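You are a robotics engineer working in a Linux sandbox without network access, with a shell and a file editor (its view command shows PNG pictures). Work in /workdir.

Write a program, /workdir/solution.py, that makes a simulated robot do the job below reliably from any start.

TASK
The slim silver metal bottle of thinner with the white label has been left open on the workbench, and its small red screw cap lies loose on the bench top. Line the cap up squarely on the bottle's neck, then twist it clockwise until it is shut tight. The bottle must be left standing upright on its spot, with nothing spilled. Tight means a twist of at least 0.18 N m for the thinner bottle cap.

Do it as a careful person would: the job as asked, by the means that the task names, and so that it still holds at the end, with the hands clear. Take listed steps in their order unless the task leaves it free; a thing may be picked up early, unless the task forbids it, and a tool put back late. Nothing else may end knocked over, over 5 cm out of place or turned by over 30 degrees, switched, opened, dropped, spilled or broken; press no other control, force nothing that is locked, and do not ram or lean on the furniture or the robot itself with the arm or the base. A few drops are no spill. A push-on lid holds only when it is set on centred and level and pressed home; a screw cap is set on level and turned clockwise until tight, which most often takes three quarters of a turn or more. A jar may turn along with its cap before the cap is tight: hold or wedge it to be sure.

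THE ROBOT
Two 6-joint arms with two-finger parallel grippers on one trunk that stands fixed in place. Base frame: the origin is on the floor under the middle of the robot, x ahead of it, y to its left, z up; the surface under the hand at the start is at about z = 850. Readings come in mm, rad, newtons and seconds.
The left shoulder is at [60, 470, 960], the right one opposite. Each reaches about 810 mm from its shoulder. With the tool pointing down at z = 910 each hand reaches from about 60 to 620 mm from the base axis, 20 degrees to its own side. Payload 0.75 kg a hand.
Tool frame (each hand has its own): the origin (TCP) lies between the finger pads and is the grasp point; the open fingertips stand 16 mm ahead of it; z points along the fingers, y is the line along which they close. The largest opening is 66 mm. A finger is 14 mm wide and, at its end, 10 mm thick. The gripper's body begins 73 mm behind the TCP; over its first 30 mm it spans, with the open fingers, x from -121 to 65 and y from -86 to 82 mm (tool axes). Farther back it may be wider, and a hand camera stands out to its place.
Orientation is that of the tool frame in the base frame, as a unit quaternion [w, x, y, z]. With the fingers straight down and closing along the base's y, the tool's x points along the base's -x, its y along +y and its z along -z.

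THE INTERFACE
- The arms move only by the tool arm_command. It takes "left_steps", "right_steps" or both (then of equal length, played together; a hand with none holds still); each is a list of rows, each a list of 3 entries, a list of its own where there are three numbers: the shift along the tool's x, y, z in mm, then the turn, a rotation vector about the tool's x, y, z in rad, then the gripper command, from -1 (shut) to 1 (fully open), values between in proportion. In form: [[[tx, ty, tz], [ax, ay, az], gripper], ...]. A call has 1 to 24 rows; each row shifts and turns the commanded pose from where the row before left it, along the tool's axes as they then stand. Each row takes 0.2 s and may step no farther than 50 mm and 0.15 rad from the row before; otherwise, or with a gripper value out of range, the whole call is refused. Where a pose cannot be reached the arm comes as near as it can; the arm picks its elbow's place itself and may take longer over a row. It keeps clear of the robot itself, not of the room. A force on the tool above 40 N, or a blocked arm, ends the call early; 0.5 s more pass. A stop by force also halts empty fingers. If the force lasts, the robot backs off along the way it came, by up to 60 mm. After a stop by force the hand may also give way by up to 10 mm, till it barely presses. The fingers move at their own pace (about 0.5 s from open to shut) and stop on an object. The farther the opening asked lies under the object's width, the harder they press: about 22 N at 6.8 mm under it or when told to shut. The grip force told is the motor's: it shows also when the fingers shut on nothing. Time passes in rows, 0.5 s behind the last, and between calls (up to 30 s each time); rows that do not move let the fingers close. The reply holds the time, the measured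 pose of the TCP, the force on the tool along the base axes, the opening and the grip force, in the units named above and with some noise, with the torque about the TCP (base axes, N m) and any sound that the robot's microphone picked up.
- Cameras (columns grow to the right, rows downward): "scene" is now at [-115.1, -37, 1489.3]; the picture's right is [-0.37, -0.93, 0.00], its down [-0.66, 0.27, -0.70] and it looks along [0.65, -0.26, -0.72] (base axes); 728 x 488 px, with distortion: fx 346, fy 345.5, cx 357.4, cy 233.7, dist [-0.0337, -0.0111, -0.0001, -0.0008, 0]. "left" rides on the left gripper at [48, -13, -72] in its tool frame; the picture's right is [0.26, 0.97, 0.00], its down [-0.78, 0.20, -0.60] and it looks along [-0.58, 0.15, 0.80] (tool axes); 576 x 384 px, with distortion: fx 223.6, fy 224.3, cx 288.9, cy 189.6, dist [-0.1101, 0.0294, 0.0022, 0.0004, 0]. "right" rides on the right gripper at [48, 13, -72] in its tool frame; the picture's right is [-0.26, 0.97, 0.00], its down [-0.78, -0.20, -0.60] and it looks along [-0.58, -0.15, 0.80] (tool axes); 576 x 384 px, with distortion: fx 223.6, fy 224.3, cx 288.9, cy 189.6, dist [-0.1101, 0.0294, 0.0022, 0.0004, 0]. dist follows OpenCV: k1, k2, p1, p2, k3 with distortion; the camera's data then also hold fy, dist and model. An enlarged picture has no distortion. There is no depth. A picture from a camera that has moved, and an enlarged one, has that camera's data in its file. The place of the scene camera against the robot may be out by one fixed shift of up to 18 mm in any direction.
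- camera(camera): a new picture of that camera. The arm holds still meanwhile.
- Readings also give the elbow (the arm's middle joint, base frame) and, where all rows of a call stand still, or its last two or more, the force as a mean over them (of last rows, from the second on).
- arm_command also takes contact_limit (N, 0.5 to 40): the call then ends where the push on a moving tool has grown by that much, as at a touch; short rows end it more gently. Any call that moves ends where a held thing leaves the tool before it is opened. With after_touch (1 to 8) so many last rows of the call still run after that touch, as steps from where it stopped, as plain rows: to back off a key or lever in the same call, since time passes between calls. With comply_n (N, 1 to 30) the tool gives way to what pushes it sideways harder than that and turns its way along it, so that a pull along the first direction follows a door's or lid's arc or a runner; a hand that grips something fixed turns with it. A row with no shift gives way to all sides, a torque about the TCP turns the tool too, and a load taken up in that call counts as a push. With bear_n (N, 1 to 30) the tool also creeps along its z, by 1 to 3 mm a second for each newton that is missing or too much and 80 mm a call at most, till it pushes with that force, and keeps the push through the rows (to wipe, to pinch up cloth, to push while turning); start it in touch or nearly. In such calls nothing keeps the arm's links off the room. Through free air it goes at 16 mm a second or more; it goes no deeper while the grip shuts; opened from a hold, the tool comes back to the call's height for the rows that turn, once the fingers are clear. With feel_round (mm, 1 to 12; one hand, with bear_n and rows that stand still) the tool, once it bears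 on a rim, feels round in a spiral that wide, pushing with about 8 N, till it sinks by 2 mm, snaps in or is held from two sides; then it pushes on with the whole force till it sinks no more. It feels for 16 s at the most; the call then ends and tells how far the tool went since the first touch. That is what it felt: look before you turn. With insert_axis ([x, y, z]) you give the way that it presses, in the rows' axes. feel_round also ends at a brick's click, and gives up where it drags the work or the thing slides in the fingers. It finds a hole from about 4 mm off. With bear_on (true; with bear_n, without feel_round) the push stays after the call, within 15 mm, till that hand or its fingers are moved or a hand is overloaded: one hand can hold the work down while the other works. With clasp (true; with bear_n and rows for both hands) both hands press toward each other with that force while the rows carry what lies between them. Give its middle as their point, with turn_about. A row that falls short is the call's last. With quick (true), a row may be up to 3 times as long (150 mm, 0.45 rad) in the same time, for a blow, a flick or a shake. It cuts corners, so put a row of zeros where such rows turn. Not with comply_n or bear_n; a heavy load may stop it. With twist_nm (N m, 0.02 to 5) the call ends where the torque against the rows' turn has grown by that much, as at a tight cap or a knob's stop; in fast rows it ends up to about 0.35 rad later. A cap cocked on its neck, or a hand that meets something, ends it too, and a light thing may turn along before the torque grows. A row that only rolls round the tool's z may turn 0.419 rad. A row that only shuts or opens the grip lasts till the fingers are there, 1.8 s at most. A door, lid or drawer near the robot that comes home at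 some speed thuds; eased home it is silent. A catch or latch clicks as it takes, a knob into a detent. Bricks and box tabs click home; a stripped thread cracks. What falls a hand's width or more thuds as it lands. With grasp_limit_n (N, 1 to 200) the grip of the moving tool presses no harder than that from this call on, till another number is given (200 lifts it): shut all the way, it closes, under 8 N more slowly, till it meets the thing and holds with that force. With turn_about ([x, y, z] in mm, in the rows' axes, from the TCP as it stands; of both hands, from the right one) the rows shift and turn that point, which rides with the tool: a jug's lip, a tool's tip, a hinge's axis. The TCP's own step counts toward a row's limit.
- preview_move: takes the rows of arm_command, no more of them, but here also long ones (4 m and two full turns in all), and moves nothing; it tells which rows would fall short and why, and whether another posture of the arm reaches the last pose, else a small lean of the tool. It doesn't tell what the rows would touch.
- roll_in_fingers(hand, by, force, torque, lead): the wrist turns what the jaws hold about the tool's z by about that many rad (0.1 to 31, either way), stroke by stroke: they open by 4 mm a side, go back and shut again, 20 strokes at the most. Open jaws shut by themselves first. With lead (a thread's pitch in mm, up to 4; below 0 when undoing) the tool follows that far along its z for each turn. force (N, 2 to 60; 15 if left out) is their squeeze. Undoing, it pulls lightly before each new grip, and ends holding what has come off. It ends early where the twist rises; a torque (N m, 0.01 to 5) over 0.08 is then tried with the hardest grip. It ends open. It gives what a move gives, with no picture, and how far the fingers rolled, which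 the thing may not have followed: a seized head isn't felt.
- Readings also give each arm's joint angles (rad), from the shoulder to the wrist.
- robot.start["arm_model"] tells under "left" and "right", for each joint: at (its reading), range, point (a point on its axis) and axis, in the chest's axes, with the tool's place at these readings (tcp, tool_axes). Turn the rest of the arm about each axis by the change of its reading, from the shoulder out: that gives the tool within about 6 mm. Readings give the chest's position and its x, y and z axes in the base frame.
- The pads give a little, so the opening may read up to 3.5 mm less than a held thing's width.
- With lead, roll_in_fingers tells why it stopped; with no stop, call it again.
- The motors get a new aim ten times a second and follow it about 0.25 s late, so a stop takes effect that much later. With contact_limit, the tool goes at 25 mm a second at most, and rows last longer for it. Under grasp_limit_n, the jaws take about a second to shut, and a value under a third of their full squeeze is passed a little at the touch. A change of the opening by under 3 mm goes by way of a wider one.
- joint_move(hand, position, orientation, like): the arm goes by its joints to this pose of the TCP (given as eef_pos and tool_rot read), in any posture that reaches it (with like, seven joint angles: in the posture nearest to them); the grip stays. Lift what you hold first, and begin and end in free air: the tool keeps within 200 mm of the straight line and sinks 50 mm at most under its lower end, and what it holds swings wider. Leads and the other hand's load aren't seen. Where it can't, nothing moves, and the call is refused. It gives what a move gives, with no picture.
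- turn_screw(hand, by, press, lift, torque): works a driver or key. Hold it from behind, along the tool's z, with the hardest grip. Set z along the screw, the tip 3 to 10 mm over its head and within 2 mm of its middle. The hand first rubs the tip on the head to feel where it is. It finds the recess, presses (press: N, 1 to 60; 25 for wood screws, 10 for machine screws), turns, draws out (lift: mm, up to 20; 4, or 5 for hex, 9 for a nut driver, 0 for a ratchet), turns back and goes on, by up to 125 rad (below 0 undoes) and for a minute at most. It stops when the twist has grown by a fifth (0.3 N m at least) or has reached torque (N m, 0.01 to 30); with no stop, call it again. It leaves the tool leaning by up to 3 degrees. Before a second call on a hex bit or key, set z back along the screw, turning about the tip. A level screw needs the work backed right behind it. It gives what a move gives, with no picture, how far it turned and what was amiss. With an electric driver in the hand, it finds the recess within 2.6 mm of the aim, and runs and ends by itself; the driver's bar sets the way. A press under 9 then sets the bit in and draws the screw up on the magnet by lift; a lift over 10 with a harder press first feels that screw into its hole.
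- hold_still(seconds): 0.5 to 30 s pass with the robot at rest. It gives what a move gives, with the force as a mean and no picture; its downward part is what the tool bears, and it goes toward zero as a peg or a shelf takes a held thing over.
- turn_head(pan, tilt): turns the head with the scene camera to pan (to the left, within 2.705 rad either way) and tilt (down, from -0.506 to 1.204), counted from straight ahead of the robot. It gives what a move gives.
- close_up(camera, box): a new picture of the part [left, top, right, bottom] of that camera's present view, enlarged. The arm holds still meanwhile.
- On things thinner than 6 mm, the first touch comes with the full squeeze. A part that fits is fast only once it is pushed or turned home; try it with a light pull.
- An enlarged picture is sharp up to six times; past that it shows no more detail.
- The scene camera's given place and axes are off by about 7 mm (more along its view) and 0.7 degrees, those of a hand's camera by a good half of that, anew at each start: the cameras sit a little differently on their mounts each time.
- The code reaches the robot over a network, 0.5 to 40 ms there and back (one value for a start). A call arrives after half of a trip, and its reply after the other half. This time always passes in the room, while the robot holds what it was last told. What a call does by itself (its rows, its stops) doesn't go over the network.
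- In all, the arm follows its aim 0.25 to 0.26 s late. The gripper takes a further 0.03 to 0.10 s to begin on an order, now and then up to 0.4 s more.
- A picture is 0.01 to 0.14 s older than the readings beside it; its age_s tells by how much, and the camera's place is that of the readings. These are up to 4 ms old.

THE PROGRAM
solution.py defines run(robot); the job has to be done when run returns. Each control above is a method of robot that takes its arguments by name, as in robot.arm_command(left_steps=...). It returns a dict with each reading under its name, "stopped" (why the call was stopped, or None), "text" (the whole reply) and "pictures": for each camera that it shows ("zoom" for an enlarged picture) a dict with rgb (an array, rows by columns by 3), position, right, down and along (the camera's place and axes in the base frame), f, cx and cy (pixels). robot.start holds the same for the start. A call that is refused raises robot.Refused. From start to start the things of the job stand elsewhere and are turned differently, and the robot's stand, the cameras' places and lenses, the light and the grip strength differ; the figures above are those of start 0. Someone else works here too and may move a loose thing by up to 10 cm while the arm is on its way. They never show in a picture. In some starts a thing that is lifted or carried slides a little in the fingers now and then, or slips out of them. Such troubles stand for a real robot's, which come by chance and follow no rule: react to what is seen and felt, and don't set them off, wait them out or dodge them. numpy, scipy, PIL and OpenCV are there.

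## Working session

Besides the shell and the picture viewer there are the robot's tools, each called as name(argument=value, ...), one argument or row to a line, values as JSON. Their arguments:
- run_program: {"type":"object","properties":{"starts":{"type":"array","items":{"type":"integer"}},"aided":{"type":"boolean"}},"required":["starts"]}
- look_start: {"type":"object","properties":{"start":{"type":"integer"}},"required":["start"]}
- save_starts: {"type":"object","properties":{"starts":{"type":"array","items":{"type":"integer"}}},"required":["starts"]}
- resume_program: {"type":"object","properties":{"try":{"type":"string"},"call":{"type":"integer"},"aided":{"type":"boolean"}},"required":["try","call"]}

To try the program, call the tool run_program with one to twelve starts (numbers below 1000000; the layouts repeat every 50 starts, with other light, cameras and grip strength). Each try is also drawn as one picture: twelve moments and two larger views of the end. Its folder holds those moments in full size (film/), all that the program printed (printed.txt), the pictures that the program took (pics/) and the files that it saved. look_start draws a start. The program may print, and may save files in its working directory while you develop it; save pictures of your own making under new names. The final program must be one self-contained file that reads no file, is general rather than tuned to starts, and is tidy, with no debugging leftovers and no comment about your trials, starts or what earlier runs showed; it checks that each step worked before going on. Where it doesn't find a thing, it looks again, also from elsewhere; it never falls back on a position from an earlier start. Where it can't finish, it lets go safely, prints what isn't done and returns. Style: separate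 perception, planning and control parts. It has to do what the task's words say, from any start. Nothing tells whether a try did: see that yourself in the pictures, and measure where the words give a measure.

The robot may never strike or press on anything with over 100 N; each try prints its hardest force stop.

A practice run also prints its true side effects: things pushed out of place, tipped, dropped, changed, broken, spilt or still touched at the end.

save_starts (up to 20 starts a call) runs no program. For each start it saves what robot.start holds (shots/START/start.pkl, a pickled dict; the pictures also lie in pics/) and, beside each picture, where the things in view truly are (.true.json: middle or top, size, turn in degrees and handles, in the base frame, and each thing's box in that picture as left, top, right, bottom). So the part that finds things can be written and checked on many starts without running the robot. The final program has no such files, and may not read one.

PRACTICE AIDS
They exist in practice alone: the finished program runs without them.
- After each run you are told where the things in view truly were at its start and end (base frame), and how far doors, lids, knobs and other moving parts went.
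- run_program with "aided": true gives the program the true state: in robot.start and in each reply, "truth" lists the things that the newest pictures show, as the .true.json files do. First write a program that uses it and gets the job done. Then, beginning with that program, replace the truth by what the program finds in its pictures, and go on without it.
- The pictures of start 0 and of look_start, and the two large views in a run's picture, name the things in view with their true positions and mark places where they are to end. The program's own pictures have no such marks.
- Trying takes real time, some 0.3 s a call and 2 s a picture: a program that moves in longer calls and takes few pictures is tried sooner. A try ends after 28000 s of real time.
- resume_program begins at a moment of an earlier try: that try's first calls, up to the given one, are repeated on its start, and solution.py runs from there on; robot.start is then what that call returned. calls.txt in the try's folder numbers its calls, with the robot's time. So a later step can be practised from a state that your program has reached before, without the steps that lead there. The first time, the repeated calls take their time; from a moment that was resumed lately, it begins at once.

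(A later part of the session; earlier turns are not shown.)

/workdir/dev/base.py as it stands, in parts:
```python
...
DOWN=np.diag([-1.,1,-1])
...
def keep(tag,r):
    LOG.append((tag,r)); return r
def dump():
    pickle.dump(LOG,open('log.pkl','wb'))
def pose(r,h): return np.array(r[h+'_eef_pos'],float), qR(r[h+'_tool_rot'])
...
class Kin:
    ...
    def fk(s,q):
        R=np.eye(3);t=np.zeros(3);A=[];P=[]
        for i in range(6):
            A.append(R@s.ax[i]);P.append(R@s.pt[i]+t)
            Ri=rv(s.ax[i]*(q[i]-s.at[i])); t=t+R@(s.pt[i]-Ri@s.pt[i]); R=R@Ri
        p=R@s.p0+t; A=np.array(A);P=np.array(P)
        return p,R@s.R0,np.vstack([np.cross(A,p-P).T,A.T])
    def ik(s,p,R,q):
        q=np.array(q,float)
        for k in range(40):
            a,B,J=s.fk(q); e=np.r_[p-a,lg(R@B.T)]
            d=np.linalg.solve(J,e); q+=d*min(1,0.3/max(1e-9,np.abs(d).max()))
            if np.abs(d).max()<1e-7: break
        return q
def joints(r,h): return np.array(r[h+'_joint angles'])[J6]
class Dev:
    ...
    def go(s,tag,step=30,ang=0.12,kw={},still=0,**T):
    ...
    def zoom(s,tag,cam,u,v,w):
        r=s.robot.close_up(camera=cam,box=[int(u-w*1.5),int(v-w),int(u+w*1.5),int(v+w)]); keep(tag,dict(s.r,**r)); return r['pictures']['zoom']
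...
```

```bash
cd /workdir; ls runs/005_start0 runs/005_start0/pics; python3 -c "
import cv2,glob,numpy as np
f=sorted(glob.glob('runs/005_start0/pics/*zoom.png'))
a=np.hstack([cv2.imread(x) for x in f[:2]])
g=[sorted(glob.glob(f'runs/005_start0/pics/*{h}.png'))[-1] for h in ('left','right')]
b=np.hstack([cv2.resize(cv2.imread(x),(728,485)) for x in g])
cv2.imwrite('view/a.png',np.vstack([a,b]))
"
cat > dev/an1.py <<'EOF'
exec(open('dev/base.py').read())
L=pickle.load(open('runs/005_start0/log.pkl','rb'))
s=L[0][1]
for h in ('left',):
  K=Kin(s,h)
  for tag,r in L:
    if tag[0]=='j':
        q=joints(r,h); qm=K.ik(*pose(r,h),q); qc=K.ik(*r['cmd'][h],q); J=K.fk(qm)[2]
        tau=J.T@np.r_[r[h+'_ft_force'],np.array(r[h+'_wrist_torque'])*1000]/1000
        j=int(tag[1])
        print(tag,np.round(1000*qc[j],1),np.round(1000*q[j]),np.round(1000*(qc-qm)),tau)
EOF
python3 dev/an1.py
```

```text
runs/005_start0:
calls.txt
film
film.png
log.pkl
pics
printed.txt
solution.py

runs/005_start0/pics:
000_left.json
000_left.png
000_right.json
000_right.png
000_scene.json
000_scene.png
005_scene.json
005_scene.png
006_zoom.json
006_zoom.png
007_left.json
007_left.png
008_zoom.json
008_zoom.png
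009_right.json
009_right.png
j0 831.6 836.0 [ -4.  68. -84.  -1.  20.  96.] [-0.    1.09  3.04  0.14  2.2   0.  ]
j0 835.6 838.0 [ -3.  67. -80.  -3.  19.  99.] [-0.47  1.45  4.37 -0.32  3.08  0.02]
j0 839.6 843.0 [ -5.  66. -79.  -1.  17.  99.] [-0.14  1.87  5.35 -0.16  3.74  0.  ]
j0 843.6 848.0 [ -6.  67. -78.  -3.  14.  96.] [-0.42  1.86  5.34 -0.11  3.7   0.06]
j0 841.6 850.0 [ -8.  65. -78.  -3.  15. 100.] [0.36 1.88 5.21 0.23 3.67 0.05]
j0 839.6 848.0 [ -9.  65. -77.  -3.  15. 100.] [0.48 1.49 4.55 0.24 3.22 0.08]
j0 837.6 843.0 [ -6.  64. -77.  -6.  15. 102.] [ 0.13  0.29  2.01 -0.04  1.83  0.01]
j0 835.6 843.0 [ -8.  64. -77.  -6.  16. 100.] [-0.12 -0.78 -0.34 -0.19  0.32 -0.05]
j0 833.6 841.0 [ -9.  62. -73.  -4.  13. 101.] [ 0.06  0.45  2.13 -0.1   1.83  0.01]
j0 831.6 841.0 [-10.  62. -75.  -4.  16. 101.] [ 0.58 -2.1  -2.56  0.13 -0.96  0.03]
j0 829.6 840.0 [-10.  63. -76.  -4.  17. 102.] [ 0.55 -1.94 -1.87  0.17 -0.56  0.08]
j0 827.6 840.0 [-11.  63. -76.  -6.  16.  99.] [ 0.34  0.45  2.07  0.15  1.46 -0.02]
j0 823.6 836.0 [-11.  64. -77.  -6.  16.  98.] [-0.03  0.07  0.84  0.04  0.59 -0.  ]
j0 819.6 831.0 [-11.  63. -75.  -6.  12. 101.] [0.56 2.03 5.22 0.25 3.52 0.02]
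j0 815.6 826.0 [-10.  61. -72.  -4.  13.  98.] [ 0.39 -1.34 -1.57  0.26 -0.49  0.01]
j0 811.6 822.0 [ -9.  61. -73.  -6.  14.  98.] [0.12 0.29 2.   0.13 1.79 0.04]
j0 813.6 822.0 [ -7.  61. -73.  -6.  14.  98.] [ 0.45 -0.66 -0.09  0.26  0.45  0.02]
j0 815.6 822.0 [ -5.  61. -73.  -6.  15.  98.] [-0.13 -0.34  0.18 -0.03  0.52 -0.02]
j0 817.6 822.0 [ -5.  63. -79.  -4.  21.  99.] [-0.01 -2.26 -3.18  0.08 -1.48 -0.06]
j0 819.6 824.0 [ -4.  63. -80.  -4.  21.  97.] [-0.28 -0.32  0.02 -0.08  0.17 -0.08]
j0 821.6 827.0 [ -6.  63. -81.  -4.  22.  94.] [-0.24  0.05  0.52 -0.03  0.4  -0.05]
j0 823.6 831.0 [ -7.  62. -78.   0.  19.  95.] [-0.81  0.62  1.98 -0.19  1.28  0.02]
j0 825.6 834.0 [ -9.  62. -77.   1.  17.  96.] [-0.05  1.82  4.69 -0.03  3.13  0.01]
j0 827.6 834.0 [ -6.  62. -78.  -1.  17.  96.] [-0.58  1.92  4.54 -0.37  3.04  0.  ]
j1 539.5 475.0 [ -6.  65. -77.  -1.  17.  96.] [-0.39  0.36  2.42 -0.3   2.16 -0.03]
j1 543.5 480.0 [ -7.  64. -75.  -1.  15.  95.] [0.46 1.77 4.61 0.25 3.25 0.01]
j1 547.5 480.0 [ -7.  68. -80.  -1.  22.  95.] [-0.03 -2.53 -2.79  0.   -0.94 -0.02]
j1 551.5 480.0 [ -7.  72. -80.  -1.  23.  95.] [-0.38 -2.23 -1.15 -0.09  0.39 -0.02]
j1 549.5 482.0 [ -7.  67. -78.  -1.  20.  95.] [-0.11  0.63  3.31  0.01  2.63  0.  ]
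j1 547.5 482.0 [ -6.  65. -78.  -3.  19.  96.] [-0.35  1.72  4.28 -0.11  2.81 -0.03]
j1 545.5 482.0 [ -6.  64. -76.  -3.  16.  96.] [-0.18  1.56  5.34  0.01  3.88 -0.  ]
j1 543.5 482.0 [ -6.  61. -72.  -3.  13.  96.] [-0.15  1.97  5.45 -0.06  3.78  0.03]
j1 541.5 482.0 [ -6.  58. -66.  -3.   8.  96.] [ 0.07  2.13  5.67  0.1   3.9  -0.04]
j1 539.5 482.0 [ -6.  56. -66.  -3.  11.  96.] [-0.02 -1.79 -2.56  0.1  -1.18 -0.02]
j1 537.5 482.0 [ -7.  54. -68.  -1.  14.  95.] [-0.36 -2.09 -2.94 -0.06 -1.37 -0.02]
j1 535.5 482.0 [ -7.  52. -68.  -1.  14.  95.] [-0.41 -1.75 -3.16 -0.09 -1.86 -0.01]
j1 531.5 482.0 [ -7.  49. -69.  -1.  15.  95.] [-0.03 -0.88 -2.22  0.07 -1.49 -0.03]
j1 527.5 482.0 [ -7.  45. -71.  -3.  15.  94.] [-0.21 -1.6  -4.54 -0.19 -3.17 -0.01]
j1 523.5 482.0 [ -7.  41. -71.  -4.  13.  97.] [ 0.31  1.58  1.44  0.01  0.23 -0.  ]
j1 519.5 482.0 [ -7.  37. -70.  -4.  13.  97.] [ 0.23  0.93 -1.33  0.17 -1.92 -0.03]
j1 521.5 482.0 [ -7.  40. -72.  -3.  15.  96.] [-0.38  0.58 -0.44 -0.08 -0.77 -0.06]
j1 523.5 482.0 [ -8.  42. -72.  -3.  15.  96.] [ 0.16 -0.72 -3.02  0.17 -2.25  0.01]
j1 525.5 482.0 [ -7.  44. -73.  -4.  17.  97.] [-0.   -1.84 -4.78  0.13 -3.21  0.01]
j1 527.5 482.0 [ -8.  47. -76.  -3.  18.  96.] [-0.18 -0.75 -1.86  0.04 -1.15  0.  ]
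j1 529.5 482.0 [ -8.  49. -76.  -3.  15.  94.] [-0.03  2.61  3.23  0.05  1.32 -0.01]
j1 531.5 480.0 [ -8.  52. -77.  -3.  15.  94.] [-0.41  0.46  0.24 -0.07 -0.04 -0.01]
j1 533.5 482.0 [ -8.  53. -76.  -3.  15.  94.] [0.42 0.09 0.46 0.23 0.5  0.  ]
j1 535.5 480.0 [ -8.  54. -74.  -3.  14.  94.] [ 0.19 -0.81 -1.31  0.2  -0.56 -0.02]
j2 934.4 1007.0 [ -8.  54. -72.  -3.  18.  94.] [-0.35 -1.95 -3.5  -0.05 -2.07  0.04]
j2 940.4 1009.0 [ -8.  56. -71.  -1.  16.  94.] [ 0.68 -1.91 -2.97  0.32 -1.76 -0.02]
j2 946.4 1021.0 [ -8.  54. -72.  -1.  18.  96.] [-0.12 -1.97 -3.78 -0.03 -2.17 -0.02]
j2 952.4 1021.0 [ -7.  56. -70.  -3.  16.  95.] [-0.47  0.8   1.59 -0.14  0.81 -0.01]
j2 949.4 1021.0 [ -7.  56. -73.  -3.  16.  95.] [-0.15 -1.24 -1.98  0.02 -0.88 -0.01]
j2 946.4 1021.0 [ -7.  55. -75.  -3.  14.  95.] [-0.35  2.21  4.8  -0.03  3.01  0.03]
j2 943.4 1019.0 [ -7.  55. -76.  -3.  13.  95.] [-0.28  1.93  3.84 -0.03  2.26  0.01]
j2 940.4 1019.0 [ -8.  54. -78.  -3.  13.  96.] [-0.05  1.01  1.86 -0.13  1.34  0.04]
j2 937.4 1019.0 [ -8.  55. -82.  -3.  16.  96.] [ 0.32  1.24  1.78  0.23  1.17 -0.01]
j2 934.4 1019.0 [ -7.  56. -86.  -4.  17.  96.] [-0.37  2.6   4.13 -0.09  2.32 -0.02]
j2 931.4 1018.0 [ -7.  55. -86.  -4.  15.  97.] [-0.38  2.26  3.7  -0.05  2.28 -0.01]
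j2 928.4 1007.0 [ -8.  54. -78.  -3.  15.  96.] [-0.52  2.38  4.62 -0.12  2.76 -0.03]
j2 922.4 1005.0 [ -7.  55. -84.  -4.  18.  94.] [-0.38 -0.74 -1.56 -0.07 -0.83 -0.04]
j2 916.4 995.0 [ -8.  56. -81.  -4.  17.  97.] [ 0.01  2.68  4.75  0.08  2.7  -0.03]
j2 910.4 991.0 [ -9.  54. -81.  -4.  16.  95.] [ 0.03  0.36  0.42  0.14  0.4  -0.06]
j2 904.4 986.0 [ -9.  54. -82.  -3.  15.  95.] [-0.51  3.11  4.79 -0.11  2.57 -0.03]
j2 907.4 986.0 [ -9.  53. -77.  -3.  14.  95.] [-0.29  2.67  4.08 -0.04  2.13 -0.02]
j2 910.4 986.0 [ -9.  53. -74.  -3.  14.  95.] [-0.06 -0.47 -0.88  0.07 -0.41 -0.02]
j2 913.4 986.0 [ -9.  53. -71.  -3.  14.  95.] [-0.05  0.32  0.43  0.09  0.23  0.01]
j2 916.4 993.0 [-10.  56. -78.  -1.  21.  96.] [-0.3  -1.88 -4.26 -0.04 -2.73 -0.02]
j2 919.4 993.0 [ -9.  56. -76.  -1.  21.  96.] [ 0.24 -1.51 -3.02  0.2  -1.87  0.02]
j2 922.4 997.0 [ -9.  55. -75.  -3.  22.  97.] [ 0.   -1.75 -3.76  0.07 -2.3   0.  ]
j2 925.4 997.0 [ -8.  54. -70.  -4.  20.  95.] [ 0.56 -0.04 -0.05  0.14 -0.22  0.04]
j2 928.4 997.0 [ -7.  54. -66.  -6.  13.  94.] [ 0.2   0.67  1.35  0.08  0.75 -0.04]
j3 12.5 9.0 [ -8.  52. -65.   5.  11.  94.] [-0.22 -0.87 -1.04 -0.18 -0.51 -0.01]
j3 24.5 24.0 [ -8.  55. -73.   1.  15.  94.] [-0.08 -2.17 -3.77 -0.11 -2.12  0.02]
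j3 36.5 38.0 [ -7.  53. -69.  -2.  11.  99.] [ 0.7   0.03  0.2   0.15 -0.    0.03]
j3 48.5 42.0 [ -7.  56. -80.   5.  15.  99.] [-0.39 -1.75 -3.59 -0.14 -2.19  0.  ]
j3 42.5 49.0 [ -8.  55. -85.  -6.  15.  98.] [-0.01  2.53  4.35 -0.08  2.4  -0.03]
j3 36.5 44.0 [ -8.  55. -79.  -7.  12.  99.] [0.26 2.53 4.78 0.15 2.81 0.01]
j3 30.5 37.0 [ -8.  56. -81.  -5.  15.  99.] [ 0.1  -0.23 -0.62  0.13 -0.21 -0.01]
j3 24.5 31.0 [ -7.  55. -79.  -7.  15. 100.] [ 0.04 -1.62 -2.95  0.17 -1.59  0.02]
j3 18.5 24.0 [ -8.  54. -77.  -6.  16.  98.] [ 0.16 -0.35 -0.02  0.2   0.4  -0.  ]
j3 12.5 14.0 [ -8.  56. -81.  -2.  19.  99.] [-0.47  1.6   2.51 -0.12  1.2  -0.05]
j3 6.5 12.0 [ -9.  56. -79.  -4.  17.  98.] [-0.68  0.53  0.73 -0.18  0.5   0.  ]
j3 0.5 9.0 [ -8.  56. -80.  -8.  18.  99.] [0.41 1.63 2.42 0.27 1.44 0.04]
j3 -11.5 -9.0 [ -8.  56. -80.  -3.  18.  93.] [-0.78  1.47  2.72 -0.22  1.77 -0.03]
j3 -23.5 -14.0 [ -8.  56. -81.  -8.  23.  95.] [ 0.38 -1.68 -3.69  0.23 -2.28  0.02]
j3 -35.5 -30.0 [ -7.  55. -79.  -5.  21.  95.] [-0.34 -0.6  -1.36 -0.06 -0.71 -0.01]
j3 -47.5 -40.0 [ -7.  56. -80.  -7.  23.  96.] [-0.28  1.58  2.65  0.09  1.42  0.04]
j3 -41.5 -42.0 [ -8.  57. -82.   1.  25.  96.] [-0.13  1.    2.29  0.12  1.39  0.  ]
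j3 -35.5 -33.0 [ -7.  55. -79.  -3.  23.  96.] [ 0.02  0.35  0.64 -0.09  0.5   0.01]
j3 -29.5 -33.0 [ -7.  55. -79.   3.  23.  96.] [-0.21  0.02 -0.37 -0.23 -0.36 -0.03]
j3 -23.5 -24.0 [ -7.  55. -79.   0.  22.  97.] [ 0.22  1.75  2.75  0.01  1.48 -0.03]
j3 -17.5 -14.0 [ -8.  57. -81.  -1.  24.  96.] [-0.17 -0.22 -0.32 -0.2  -0.2   0.01]
j3 -11.5 -14.0 [ -7.  55. -78.   4.  22.  96.] [-0.    0.83  2.28 -0.12  1.57  0.01]
j3 -5.5 -5.0 [ -8.  53. -76.   1.  21.  95.] [-0.06  1.28  2.65 -0.12  1.62  0.03]
j3 0.5 2.0 [ -7.  56. -81.  -3.  24.  93.] [ 0.31 -1.78 -2.67  0.02 -1.25  0.01]
j4 1690.3 1662.0 [ -8.  55. -79.  -1.  29.  94.] [ 0.03 -0.   -0.25  0.1  -0.42  0.06]
j4 1702.3 1676.0 [ -7.  54. -77.  -1.  26.  95.] [ 0.15  0.94  1.2   0.1   0.36 -0.03]
j4 1714.3 1689.0 [ -8.  54. -76.  -1.  23.  94.] [0.13 0.34 0.59 0.09 0.17 0.03]
j4 1726.3 1696.0 [ -8.  55. -79.  -1.  31.  94.] [ 0.45 -1.67 -3.56  0.26 -2.56  0.02]
j4 1720.3 1698.0 [ -7.  54. -77.  -1.  21.  95.] [-0.22 -0.36 -0.83 -0.06 -0.8   0.03]
j4 1714.3 1700.0 [ -7.  54. -76.  -1.  14.  95.] [-0.    2.86  5.22  0.05  3.03 -0.  ]
j4 1708.3 1689.0 [ -7.  55. -78.  -3.  19.  95.] [-0.11 -1.93 -4.06  0.07 -2.47 -0.03]
j4 1702.3 1689.0 [ -7.  54. -77.  -3.  13.  95.] [-0.19  1.04  2.35  0.05  1.49 -0.02]
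j4 1696.3 1679.0 [ -7.  56. -80.  -1.  18.  97.] [-0.24 -0.97 -1.78 -0.04 -0.88 -0.05]
j4 1690.3 1679.0 [ -9.  56. -79.  -1.  11.  95.] [-0.55  1.24  2.65 -0.13  1.79 -0.02]
j4 1684.3 1672.0 [ -9.  53. -75.   0.  11.  93.] [ 0.01  0.44  0.8   0.11  0.73 -0.03]
j4 1678.3 1663.0 [-11.  55. -78.   0.  14.  95.] [-0.31  0.47  1.02 -0.03  0.88 -0.03]
j4 1666.3 1648.0 [-11.  55. -78.  -1.  18.  93.] [ 0.42 -1.11 -2.3   0.09 -1.31  0.02]
j4 1654.3 1646.0 [-10.  54. -76.  -3.   7.  92.] [ 0.14  0.97  2.18 -0.04  1.72  0.04]
j4 1642.3 1635.0 [ -9.  54. -75.  -4.   6.  93.] [ 0.13  2.06  3.82 -0.05  2.65  0.03]
j4 1630.3 1623.0 [ -9.  56. -77.  -6.  10.  94.] [0.63 2.36 4.98 0.15 3.56 0.04]
j4 1636.3 1620.0 [ -8.  53. -72.  -6.  13.  96.] [ 0.04  0.06  1.06 -0.06  1.18  0.07]
j4 1642.3 1623.0 [ -7.  54. -74.  -7.  19.  96.] [0.37 1.31 1.99 0.04 0.92 0.03]
j4 1648.3 1630.0 [ -7.  55. -75.  -4.  20.  95.] [ 0.01  1.35  2.64  0.13  1.5  -0.02]
j4 1654.3 1634.0 [ -7.  55. -75.  -7.  22.  97.] [-0.16  1.45  2.44 -0.19  1.28  0.04]
j4 1660.3 1646.0 [ -7.  54. -70.  -7.  14.  97.] [-0.32  2.15  4.31 -0.06  2.62  0.03]
j4 1666.3 1646.0 [ -7.  55. -72.  -6.  22.  96.] [-0.31 -0.51 -0.17 -0.1   0.14 -0.02]
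j4 1672.3 1655.0 [ -8.  54. -70.  -4.  17.  94.] [-0.62  1.9   3.25 -0.23  1.77 -0.02]
j4 1678.3 1660.0 [ -8.  54. -69.  -4.  17.  94.] [ 0.14  0.26  1.28  0.08  0.84 -0.03]
j5 838.8 738.0 [ -7.  54. -70.  -1.  17. 101.] [-0.04 -0.55 -1.11  0.06 -0.82 -0.04]
j5 850.8 744.0 [ -7.  54. -70.  -3.  16. 107.] [ 0.36 -0.19  0.13  0.   -0.   -0.04]
j5 862.8 761.0 [ -7.  55. -75.  -3.  20. 103.] [ 0.01 -2.08 -3.85  0.12 -2.21  0.02]
j5 874.8 777.0 [ -8.  54. -75.  -3.  19.  98.] [-0.05 -2.14 -3.96  0.08 -2.26 -0.04]
j5 868.8 771.0 [ -8.  54. -76.  -3.  19.  96.] [-0.02 -0.49 -0.6   0.1  -0.3   0.02]
j5 862.8 771.0 [ -8.  54. -76.  -3.  19.  90.] [-0.01 -0.12 -0.38  0.07 -0.3   0.04]
j5 856.8 766.0 [ -8.  54. -76.  -3.  19.  90.] [-0.47  1.44  2.81 -0.14  1.68 -0.02]
j5 850.8 757.0 [ -8.  54. -75.  -3.  19.  92.] [ 0.2   0.03 -0.11  0.18 -0.16  0.03]
j5 844.8 752.0 [ -8.  54. -76.  -3.  19.  92.] [ 0.06 -0.13 -0.41  0.12 -0.33  0.01]
j5 838.8 747.0 [ -8.  54. -76.  -3.  19.  92.] [ 0.36  0.17 -0.15  0.23 -0.24  0.03]
j5 832.8 740.0 [ -8.  54. -76.  -3.  19.  92.] [ 0.16 -0.11 -0.16  0.17 -0.11 -0.  ]
j5 826.8 735.0 [ -8.  54. -76.  -3.  19.  92.] [-0.22  0.06 -0.14  0.01 -0.19  0.03]
j5 814.8 721.0 [ -8.  54. -76.  -3.  19.  94.] [ 0.17 -0.21 -0.24  0.15 -0.13  0.03]
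j5 802.8 707.0 [ -8.  54. -76.  -3.  19.  94.] [-0.26  0.09  0.07 -0.01 -0.01  0.06]
j5 790.8 700.0 [ -8.  54. -76.  -3.  19.  92.] [-0.03  0.4   0.12  0.05 -0.14  0.02]
j5 778.8 681.0 [ -8.  54. -77.  -3.  20.  98.] [ 0.28 -1.81 -3.4   0.22 -2.06  0.03]
j5 784.8 688.0 [ -8.  55. -78.  -3.  20.  96.] [-0.09  1.03  1.97  0.05  1.03 -0.05]
j5 790.8 688.0 [ -7.  56. -83.  -3.  21. 103.] [-0.09 -1.9  -4.    0.08 -2.42 -0.01]
j5 796.8 695.0 [ -8.  55. -82.  -1.  19. 102.] [ 0.31  1.23  1.94  0.22  0.89 -0.02]
j5 802.8 700.0 [ -8.  56. -84.  -1.  20. 104.] [ 0.16  2.37  4.62  0.11  2.74 -0.05]
j5 808.8 703.0 [ -7.  56. -81.  -4.  18. 106.] [ 0.37  0.89  1.52  0.01  1.14 -0.06]
j5 814.8 712.0 [ -8.  54. -73.  -3.  13. 102.] [-0.04  2.17  4.69  0.04  2.97 -0.07]
j5 820.8 719.0 [ -7.  55. -74.  -4.  15. 101.] [-0.09 -0.18  0.42  0.04  0.6  -0.03]
j5 826.8 726.0 [ -7.  55. -74.  -4.  15. 100.] [-0.22  1.62  3.69 -0.03  2.53 -0.05]
```

View /workdir/view/a.png

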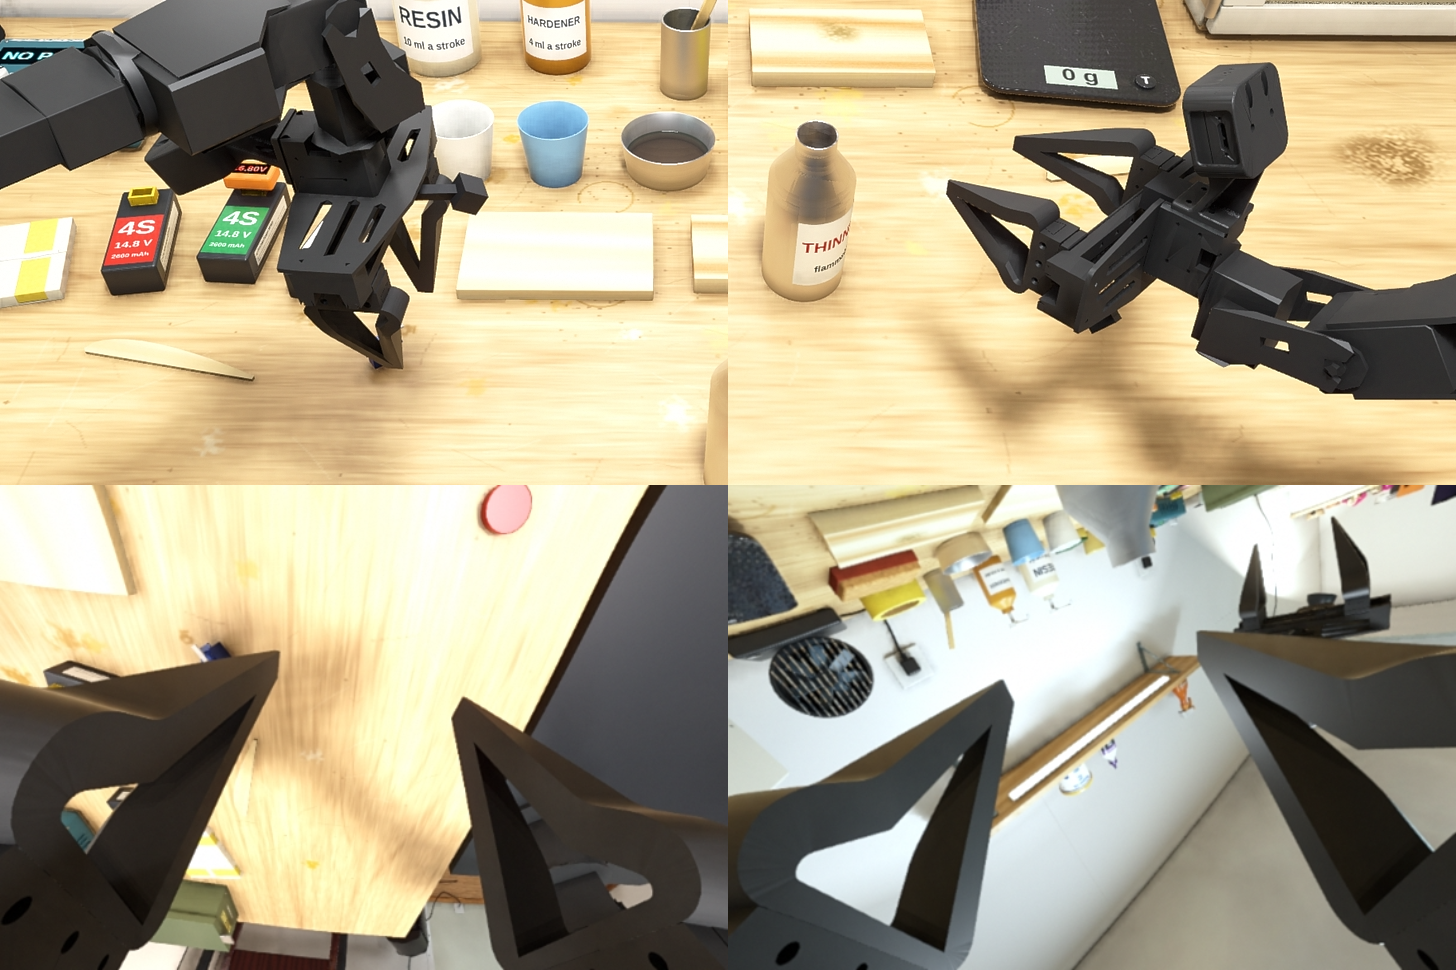

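```bash
cd /workdir; cat dev/base.py > solution.py; cat >> solution.py <<'EOF'
def run(robot):
    D=Dev(robot); keep('start',robot.start)
    D.go('apart',left=(np.array([300,250,1120.]),DOWN),right=(np.array([300,-280,1120.]),DOWN))
    h='left'
    D.go('pose',left=(np.array([400,0,1060.]),DOWN))
    for i in range(4):
        D.r=robot.hold_still(seconds=1); keep('hold',dict(D.r,cmd=dict(D.cmd)))
    for i in range(4): D.go('zero',left=D.cmd[h])
    q0=D.kin[h].ik(*D.cmd[h],joints(D.r,h))
    for j in (1,2):
        for k in [4,8,12,16,20,24,28,24,20,16,12,8,4,0,-4,-8,-12,-8,-4,0]:
            q=q0.copy(); q[j]+=k*0.001
            D.go(f'j{j}',left=D.kin[h].fk(q)[:2])
    for ax in range(3):
        for sg in (1,-1,1,-1):
            p=np.array([400,0,1060.]); d=np.eye(3)[ax]*sg*25
            D.go('out',left=(p+d,DOWN)); D.go(f'in{ax}{sg}',left=(p,DOWN),step=5)
    dump()
EOF
cat > dev/an1.py <<'EOF'
import sys
exec(open('dev/base.py').read())
L=pickle.load(open(sys.argv[1]+'/log.pkl','rb'))
s=L[0][1]
for h in ('left',):
  K=Kin(s,h)
  for tag,r in L:
    if 'cmd' in r and tag!='out':
        q=joints(r,h); qm=K.ik(*pose(r,h),q); qc=K.ik(*r['cmd'][h],q); J=K.fk(qm)[2]
        tau=J.T@np.r_[r[h+'_ft_force'],np.array(r[h+'_wrist_torque'])*1000]/1000
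        print(tag,np.round(1000*qc[1:3]).astype(int),np.round(1000*q[1:3]).astype(int),np.round(1000*(qc-q)).astype(int),np.round(pose(r,h)[0]-r['cmd'][h][0],1),np.round(tau[[1,2,4]],1))
EOF
```

```text
(no output)
```

run_program(
  starts=[0],
  aided=true,
)

```text
start 0: the program ran to its end; ended at 70 s after 74 calls; force stops 0; side effects: none; picture: runs/006_start0/film.png
truly, at the start (base frame, mm): thinner bottle middle [402.0, -71.0, 920.0], turned -44.0 degrees; thinner bottle cap middle [300.0, 70.0, 856.0], turned -90.0 degrees; blue servo middle [525.0, 215.0, 863.0], turned -55.0 degrees; plywood wing rib middle [515.0, -349.0, 851.0], turned -82.0 degrees
truly, at the end (base frame, mm): thinner bottle middle [402.0, -71.0, 920.0], turned -44.0 degrees; thinner bottle cap middle [300.0, 70.0, 856.0], turned -90.0 degrees; blue servo middle [525.0, 215.0, 863.0], turned -55.0 degrees; plywood wing rib middle [515.0, -349.0, 851.0], turned -82.0 degrees; plywood panel middle [655.0, 80.0, 856.0], turned -90.0 degrees; bench scale tare button middle [598.0, -379.0, 869.0], slid to -0.0 (shut 0.0, open 2.0); spruce block middle [655.0, -120.0, 859.0], turned -90.0 degrees; white flight pack middle [650.0, 274.0, 869.0], turned -104.0 degrees; plywood wing rib middle [525.0, 388.0, 851.0], turned -102.0 degrees
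truly, parts that move: bench scale tare button slides from 0 (shut) to 2 (open) mm: -0 at the start, -0 to -0 on the way, -0 at the end
```

```bash
cd /workdir; python3 dev/an1.py $(ls -d runs/* | tail -1)
```

```text
apart [ -95 1480] [ -75 1471] [ -5 -20   9  -3  -2  -4] [ 1.9 -4.1 -3.9] [-0.3 -4.1 -2.3]
pose [871 251] [803 251] [ 35  68   0  -1 -83  36] [-23.8  63.4  13.5] [0.  1.  1.9]
hold [877 239] [806 239] [ 35  71   0  -1 -72  36] [-22.8  62.   15.7] [-0.7 -0.4  0. ]
hold [876 241] [806 241] [ 35  70   0  -1 -73  36] [-22.9  61.9  15.4] [-0.7 -0.3  0. ]
hold [876 241] [806 241] [ 35  70   0  -1 -73  36] [-22.9  61.8  15.2] [-0.8 -0.4  0. ]
hold [875 243] [806 243] [ 35  69   0  -1 -74  36] [-23.   61.8  15. ] [-0.2 -0.1 -0. ]
zero [875 243] [806 243] [ 35  69   0  -1 -74  36] [-23.   61.8  14.9] [-0.4 -0.1  0.1]
zero [875 243] [806 243] [ 35  69   0  -1 -74  36] [-23.   61.8  14.8] [-0.9 -0.4  0.1]
zero [875 243] [806 243] [ 35  69   0  -1 -72  36] [-23.   61.7  14.7] [-0.9 -0.5  0. ]
zero [875 243] [806 243] [ 35  69   0  -1 -72  36] [-23.   61.7  14.7] [-0.2 -0.   0.2]
j1 [879 243] [449 993] [  35  430 -750   -2  308   36] [-22.2  58.6   7.7] [-0.9 -4.9 -3.9]
j1 [883 243] [ 424 1019] [  35  459 -776   -2  312   36] [-26.   63.4  13.2] [2.5 5.  3.1]
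j1 [887 243] [ 428 1007] [  35  459 -764   -2  308   36] [-25.   62.2  17.8] [2.5 5.8 3.7]
j1 [891 243] [ 429 1004] [  35  462 -761   -2  307   36] [-25.   62.1  19.7] [1.2 4.  3. ]
j1 [895 243] [ 433 1004] [  35  462 -761   -1  310   36] [-24.2  61.8  20.3] [-0.2  1.9  1.8]
j1 [899 243] [ 436 1004] [  33  463 -761    1  308   35] [-25.1  61.5  20.7] [1.1 3.4 2.4]
j1 [903 243] [ 436 1009] [  33  467 -766    1  315   35] [-25.   61.2  21.5] [-2.4 -2.5 -0.7]
j1 [899 243] [ 438 1007] [  33  461 -764    1  315   35] [-24.7  60.8  18.9] [1.1 3.7 2.6]
j1 [895 243] [ 438 1005] [  33  457 -762    1  307   35] [-25.6  61.7  17. ] [2.1 5.4 3.5]
j1 [891 243] [438 995] [  33  453 -752    1  298   35] [-25.4  61.4  17.7] [1.4 3.8 2.7]
j1 [887 243] [ 438 1007] [  33  449 -764    1  310   35] [-24.8  60.8  12.6] [-1.4 -3.8 -2.5]
j1 [883 243] [ 438 1007] [  33  445 -764    1  312   35] [-24.6  60.6  10.3] [ 0.4 -1.  -1.3]
j1 [879 243] [ 438 1007] [  33  441 -764    1  307   35] [-24.9  61.3   8.3] [ 1.3  0.5 -0.5]
j1 [875 243] [ 438 1007] [  35  437 -764   -1  305   35] [-24.6  61.5   6.4] [ 0.6 -0.3 -0.5]
j1 [871 243] [ 438 1002] [  35  433 -759   -1  301   35] [-24.3  61.2   5.5] [3.  3.1 0.9]
j1 [867 243] [ 436 1004] [  35  431 -761   -1  307   35] [-23.7  60.    3.2] [-0.4 -4.  -3.2]
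j1 [863 243] [ 435 1004] [  35  428 -761   -1  307   35] [-23.7  60.2   2.3] [ 0.9 -2.3 -2.8]
j1 [867 243] [ 435 1004] [  35  432 -761   -1  307   35] [-23.9  60.4   4.7] [-0.7 -4.7 -3.8]
j1 [871 243] [ 435 1004] [  35  436 -761   -1  308   35] [-23.9  60.4   6.8] [-1.2 -4.7 -3.5]
j1 [875 243] [ 435 1004] [  35  440 -761   -1  305   35] [-24.5  61.1   9.3] [2.2 2.4 0.7]
j2 [875 247] [ 433 1007] [  35  442 -760   -1  307   35] [-24.5  61.    9.7] [-1.6 -4.9 -3.4]
j2 [875 251] [ 433 1009] [  35  442 -758   -1  308   35] [-24.4  60.8   9.7] [-1.8 -4.7 -3.1]
j2 [875 255] [ 433 1011] [  31  442 -756    1  308   33] [-24.7  60.5  10.3] [ 0.2 -1.2 -1.4]
j2 [875 259] [ 433 1011] [  31  442 -752   -1  307   33] [-25.2  60.4  11.5] [-0.1 -1.4 -1.4]
j2 [875 263] [ 433 1011] [  31  442 -748   -1  300   33] [-25.7  61.3  12.7] [1.9 3.7 2.1]
j2 [875 267] [ 433 1011] [  31  442 -744   -1  300   33] [-25.5  61.1  13.8] [1.2 1.5 0.7]
j2 [875 271] [ 433 1011] [  31  442 -740   -1  298   33] [-25.4  61.   14.9] [0.8 1.3 0.6]
j2 [875 267] [ 433 1007] [  31  442 -740   -1  293   33] [-26.1  61.4  14.7] [1.9 3.3 1.8]
j2 [875 263] [ 433 1007] [  31  442 -744   -1  296   33] [-26.   61.1  13.6] [0.3 0.2 0.2]
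j2 [875 259] [ 433 1005] [  31  442 -746   -1  296   33] [-25.7  61.1  13.2] [2.3 4.2 2.4]
j2 [875 255] [ 433 1005] [  33  442 -750   -1  296   33] [-25.3  61.8  12.2] [0.5 0.7 0.6]
j2 [875 251] [ 433 1005] [  33  442 -754   -1  303   33] [-24.5  61.1  11.1] [-0.2 -2.3 -1.9]
j2 [875 247] [ 433 1005] [  33  442 -758   -1  303   33] [-24.7  61.3  10.1] [1.8 1.9 0.5]
j2 [875 243] [ 433 1005] [  33  442 -762    1  307   33] [-24.4  61.    9.4] [-0.7 -2.6 -1.8]
j2 [875 239] [ 433 1005] [  33  442 -766    1  308   33] [-24.6  61.3   8.3] [ 1.1 -0.1 -0.7]
j2 [875 235] [ 433 1007] [  33  442 -772   -2  314   33] [-24.4  60.2   6.9] [-1.9 -5.1 -3.4]
j2 [875 231] [ 433 1005] [  33  442 -774   -2  312   33] [-24.7  60.5   5.9] [ 2.3  1.7 -0. ]
j2 [875 235] [ 433 1005] [  33  442 -770   -2  312   33] [-24.4  60.3   7.2] [ 2.2  1.5 -0.1]
j2 [875 239] [ 431 1005] [  33  444 -766   -2  307   33] [-25.   61.2   8.5] [2.5 2.1 0.3]
j2 [875 243] [ 431 1005] [  33  444 -762   -2  307   33] [-24.8  61.    9.7] [-0.3 -1.9 -1.4]
in01 [987  16] [644 616] [  29  343 -600   -2  231   28] [-30.6  67.1  -3.8] [-1.1 -4.5 -4.7]
in0-1 [997  -3] [618 597] [  24  379 -600   -2  229   22] [-34.   68.2  14.9] [3.  5.7 4.9]
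in01 [982  27] [642 627] [  29  340 -600   -2  222   28] [-32.1  68.4  -6. ] [ 3.1  1.3 -0.4]
in0-1 [972  46] [593 646] [  22  379 -600   -2  229   21] [-36.5  69.7  13.2] [3.5 6.1 4.7]
in11 [981  28] [600 628] [  28  381 -600   -2  229   26] [-34.6  70.7  14.9] [3.2 5.9 4.8]
in1-1 [951  88] [607 688] [  26  344 -600   -2  222   24] [-35.8  70.7  -5.8] [ 0.2 -2.9 -3.3]
in11 [951  89] [569 689] [  31  382 -600   -2  228   31] [-35.1  74.8  13.1] [3.  5.8 4.5]
in1-1 [947  96] [604 696] [  26  343 -600   -2  218   24] [-36.2  72.1  -6.5] [ 2.3  0.4 -0.9]
in21 [960  70] [611 670] [  26  349 -600   -2  225   24] [-34.7  69.9  -1.9] [-2.1 -6.1 -5.6]
in2-1 [946  98] [583 698] [  28  363 -600   -2  229   26] [-35.4  72.4   3.8] [3.3 4.2 2.5]
in21 [965  61] [616 661] [  29  349 -600   -2  228   26] [-32.7  70.   -2.8] [-1.9 -6.  -5.6]
in2-1 [956  79] [586 679] [  28  370 -600   -2  226   26] [-35.6  72.2   7.6] [2.8 4.6 3.4]
```

```bash
cd /workdir; cat dev/base.py > solution.py; cat >> solution.py <<'EOF'
def run(robot):
    D=Dev(robot); keep('start',robot.start)
    D.go('apart',left=(np.array([300,250,1100.]),DOWN),right=(np.array([300,-280,1100.]),DOWN))
    h='left'; p=np.array([300,110,1010.])
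    D.go('pose',left=(p,DOWN))
    for i in range(2):
        D.r=robot.hold_still(seconds=1); keep('hold',dict(D.r,cmd=dict(D.cmd)))
    for i in range(2): D.go('zero',left=D.cmd[h])
    q0=D.kin[h].ik(*D.cmd[h],joints(D.r,h))
    for j in (1,2):
        for k in [4,8,12,16,20,24,28,24,20,16,12,8,4,0,-4,-8,-12,-8,-4,0]:
            q=q0.copy(); q[j]+=k*0.001
            D.go(f'j{j}',left=D.kin[h].fk(q)[:2])
    for ax in range(3):
        for sg in (1,-1,1,-1):
            d=np.eye(3)[ax]*sg*25
            D.go('out',left=(p+d,DOWN)); D.go(f'in{ax}{sg}',left=(p,DOWN),step=5)
    dump()
EOF
```

```text
(no output)
```

run_program(
  starts=[0],
  aided=true,
)

```text
start 0: the program ran to its end; ended at 63 s after 70 calls; force stops 0; side effects: none; picture: runs/007_start0/film.png
truly, at the start (base frame, mm): thinner bottle middle [402.0, -71.0, 920.0], turned -44.0 degrees; thinner bottle cap middle [300.0, 70.0, 856.0], turned -90.0 degrees; blue servo middle [525.0, 215.0, 863.0], turned -55.0 degrees; plywood wing rib middle [515.0, -349.0, 851.0], turned -82.0 degrees
truly, at the end (base frame, mm): thinner bottle middle [402.0, -71.0, 920.0], turned -44.0 degrees; thinner bottle cap middle [300.0, 70.0, 856.0], turned -90.0 degrees; blue servo middle [525.0, 215.0, 863.0], turned -55.0 degrees; plywood wing rib middle [515.0, -349.0, 851.0], turned -82.0 degrees; bench scale tare button middle [598.0, -379.0, 869.0], slid to -0.0 (shut 0.0, open 2.0); plywood panel middle [655.0, 80.0, 856.0], turned -90.0 degrees; plywood wing rib middle [525.0, 388.0, 851.0], turned -102.0 degrees; white flight pack middle [650.0, 274.0, 869.0], turned -104.0 degrees; spruce block middle [655.0, -120.0, 859.0], turned -90.0 degrees
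truly, parts that move: bench scale tare button slides from 0 (shut) to 2 (open) mm: -0 at the start, -0 to -0 on the way, -0 at the end
```

```bash
cd /workdir; python3 dev/an1.py $(ls -d runs/* | tail -1)
```

```text
apart [-105 1559] [ -86 1546] [ -5 -19  13  -3  -2  -6] [ 1.8 -4.6 -3.1] [-0.3 -4.1 -2.3]
pose [ 257 1398] [ 244 1408] [  2  13 -10  -1  -4   3] [-1.6  3.3  2.6] [1.1 4.7 3.3]
hold [ 257 1398] [ 248 1403] [ 0  9 -5  1 -4  1] [-1.   2.   2.7] [1.1 4.7 3.2]
hold [ 257 1398] [ 248 1401] [ 0  9 -3  1 -4  1] [-0.9  1.7  2.9] [0.6 3.7 2.8]
zero [ 257 1398] [ 248 1401] [ 0  9 -3  1 -4  1] [-0.9  1.5  3. ] [0.3 3.2 2.4]
zero [ 257 1398] [ 248 1400] [ 0  9 -2  1 -4  1] [-0.6  1.5  2.8] [0.4 3.5 2.6]
j1 [ 261 1398] [ 248 1400] [ 0 13 -2  1  0  1] [-0.6  1.   4.6] [-0.1  1.5  1.5]
j1 [ 265 1398] [ 251 1400] [ 0 14 -2  1  0  1] [-0.7  1.2  5.6] [-0.6  1.4  1.7]
j1 [ 269 1398] [ 257 1400] [ 0 12 -2  3  0  1] [0.2 1.2 4.6] [0.4 3.  2. ]
j1 [ 273 1398] [ 258 1400] [ 0 15 -2  3  2  1] [0.1 1.1 6. ] [-1.1  0.7  1.4]
j1 [ 277 1398] [ 265 1400] [ 4 12 -2 -2  0  3] [0.2 1.1 4.9] [-0.   2.3  1.9]
j1 [ 281 1398] [ 272 1398] [ 4  9  0  1 -2  3] [0.9 1.3 3.8] [1.7 5.  2.7]
j1 [ 285 1398] [ 278 1398] [ 2  7  0  1 -2  3] [0.8 1.1 3.5] [1.4 4.4 2.5]
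j1 [ 281 1398] [ 278 1391] [ 2  3  7  1 -7  3] [0.7 0.7 3.5] [1.2 4.7 2.7]
j1 [ 277 1398] [ 278 1391] [ 2 -1  7  1 -7  3] [0.8 0.7 1.9] [1.1 2.5 1.2]
j1 [ 273 1398] [ 278 1391] [ 2 -5  7  1 -9  3] [0.7 0.2 0.2] [1.1 2.1 1.1]
j1 [ 269 1398] [ 278 1391] [ 2 -9  7 -1 -4  3] [ 1.4 -0.4 -1.6] [-0.5 -2.3 -1.2]
j1 [ 265 1398] [ 278 1391] [  2 -13   7  -1  -5   3] [ 1.3 -0.4 -3.3] [ 0.9  0.4 -0.4]
j1 [ 261 1398] [ 278 1391] [  2 -17   7  -1  -5   3] [ 1.4 -0.5 -5. ] [ 1.2  0.2 -0.8]
j1 [ 257 1398] [ 276 1398] [  2 -19   0  -1   2   3] [ 1.4 -0.6 -8.1] [ 0.1 -4.7 -3.4]
j1 [ 253 1398] [ 274 1398] [  2 -21   0  -1   2   3] [ 1.4 -0.8 -9. ] [ 0.8 -2.6 -2.6]
j1 [ 249 1398] [ 274 1398] [  2 -25   0  -1  -2   3] [  1.1  -0.4 -10.4] [ 1.8 -1.  -2. ]
j1 [ 245 1398] [ 267 1398] [  2 -22   0   1  -2   3] [ 1.1 -0.  -9.5] [ 0.5 -3.1 -2.4]
j1 [ 249 1398] [ 267 1400] [  2 -18  -2   1   3   3] [ 1.3 -0.3 -7.8] [-0.3 -4.8 -3.3]
j1 [ 253 1398] [ 265 1401] [  2 -12  -3   1   3   3] [ 1.   0.  -6.4] [ 0.3 -2.  -1.9]
j1 [ 257 1398] [ 265 1401] [ 2 -8 -3  1  3  3] [ 0.6  0.1 -4.7] [-0.7 -4.1 -2.6]
j2 [ 257 1402] [ 265 1405] [ 0 -8 -3  1  5  3] [ 0.8 -0.4 -4.4] [-0.7 -4.3 -2.6]
j2 [ 257 1406] [ 265 1405] [ 0 -8  1 -1  2  3] [ 0.8 -0.8 -3.2] [ 0.2 -1.3 -1.4]
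j2 [ 257 1410] [ 265 1407] [ 0 -8  3 -1  2  3] [ 1.2 -1.1 -2.9] [-1.4 -4.1 -2.6]
j2 [ 257 1414] [ 265 1414] [ 0 -8  0  1  2  1] [ 0.6 -1.  -2.9] [-0.8 -4.  -2.5]
j2 [ 257 1418] [ 265 1421] [ 0 -8 -3  1  5  1] [ 0.3 -1.  -3.8] [-1.  -4.3 -2.5]
j2 [ 257 1422] [ 265 1422] [ 0 -8  0 -1  5  3] [ 0.7 -1.  -3.4] [-0.8 -3.9 -2.6]
j2 [ 257 1426] [ 264 1422] [ 0 -7  4 -1  2  3] [ 0.8 -1.  -2.2] [-0.5 -2.5 -1.8]
j2 [ 257 1422] [ 264 1422] [ 0 -7  0 -1 -2  3] [-0.2  0.3 -3.4] [ 1.   0.5 -0.2]
j2 [ 257 1418] [ 264 1422] [ 0 -7 -4 -1 -2  3] [-0.7  1.  -4.4] [2.  3.4 1.3]
j2 [ 257 1414] [ 264 1421] [ 0 -7 -7  3 -4  1] [-0.9  1.7 -4.6] [1.7 2.  0.8]
j2 [ 257 1410] [ 264 1419] [-1 -7 -9  3 -4  1] [-1.2  2.  -5.4] [2.  2.7 1.2]
j2 [ 257 1406] [ 264 1412] [ 0 -7 -6  3 -4  1] [-0.6  1.3 -4.6] [1.8 3.3 1.6]
j2 [ 257 1402] [ 264 1410] [ 0 -7 -8  3  2  1] [-0.5  1.  -5.6] [ 0.1 -1.9 -1.2]
j2 [ 257 1398] [ 264 1410] [  0  -7 -12   3   2   1] [-0.9  1.7 -6.6] [2.5 3.1 0.9]
j2 [ 257 1394] [ 264 1401] [ 0 -7 -7  3 -2  1] [-0.9  1.7 -5.1] [2.1 3.1 1. ]
j2 [ 257 1390] [ 264 1401] [  0  -7 -11   3   3   1] [-0.8  1.4 -6.1] [ 0.5 -1.  -0.9]
j2 [ 257 1386] [ 264 1400] [  0  -7 -14   3   3   1] [-1.1  1.9 -6.9] [2.4 3.3 1.1]
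j2 [ 257 1390] [ 264 1400] [  0  -7 -10   3   3   1] [-0.6  1.2 -5.4] [ 0.9 -0.4 -0.6]
j2 [ 257 1394] [ 264 1400] [ 0 -7 -6  3  3  1] [-0.1  0.5 -4.1] [ 0.4 -1.6 -1.5]
j2 [ 257 1398] [ 262 1400] [ 0 -5 -2  1  2  1] [ 0.  -0.1 -2.9] [ 0.2 -1.5 -1.5]
in01 [ 257 1398] [ 279 1391] [  7 -22   7  -1  -5   8] [ 3.5  0.1 -7.5] [-0.6 -5.1 -3.4]
in0-1 [ 257 1398] [ 241 1417] [  0  16 -19  -1   9   1] [-1.8  2.9  1.6] [1.5 4.9 2.7]
in01 [ 257 1398] [ 281 1388] [  7 -24  10  -1  -7   8] [ 3.6 -0.2 -7.3] [-0.6 -5.1 -3.4]
in0-1 [ 257 1398] [ 244 1408] [  2  13 -10  -1   2   3] [-0.8  2.1  2.2] [1.4 5.  2.8]
in11 [ 257 1398] [ 241 1414] [  7  16 -16  -1   5   8] [0.5 4.2 2.3] [1.7 5.4 2.9]
in1-1 [ 257 1398] [ 281 1389] [  2 -24   9  -1  -7   3] [ 1.5 -1.4 -7.4] [-0.2 -5.  -3.5]
in11 [ 257 1398] [ 243 1412] [  6  14 -14  -1   5   6] [-0.1  3.1  2. ] [1.7 5.2 2.8]
in1-1 [ 257 1398] [ 279 1391] [  2 -22   7  -1  -5   3] [ 1.1 -1.2 -7.9] [-0.6 -4.9 -3.2]
in21 [ 257 1398] [ 271 1401] [  6 -14  -3  -1  -2   5] [ 1.5  1.4 -6.3] [-0.9 -4.8 -3. ]
in2-1 [ 257 1398] [ 269 1408] [  2 -12 -10  -1   0   5] [-0.5  1.6 -8.4] [2.7 2.6 0.3]
in21 [ 257 1398] [ 269 1398] [  6 -12   0  -1  -2   5] [ 1.3  0.8 -5. ] [-0.5 -4.4 -2.9]
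in2-1 [ 257 1398] [ 269 1407] [  6 -12  -9  -1   2   5] [ 0.9  1.6 -7.4] [2.3 2.6 0.5]
```

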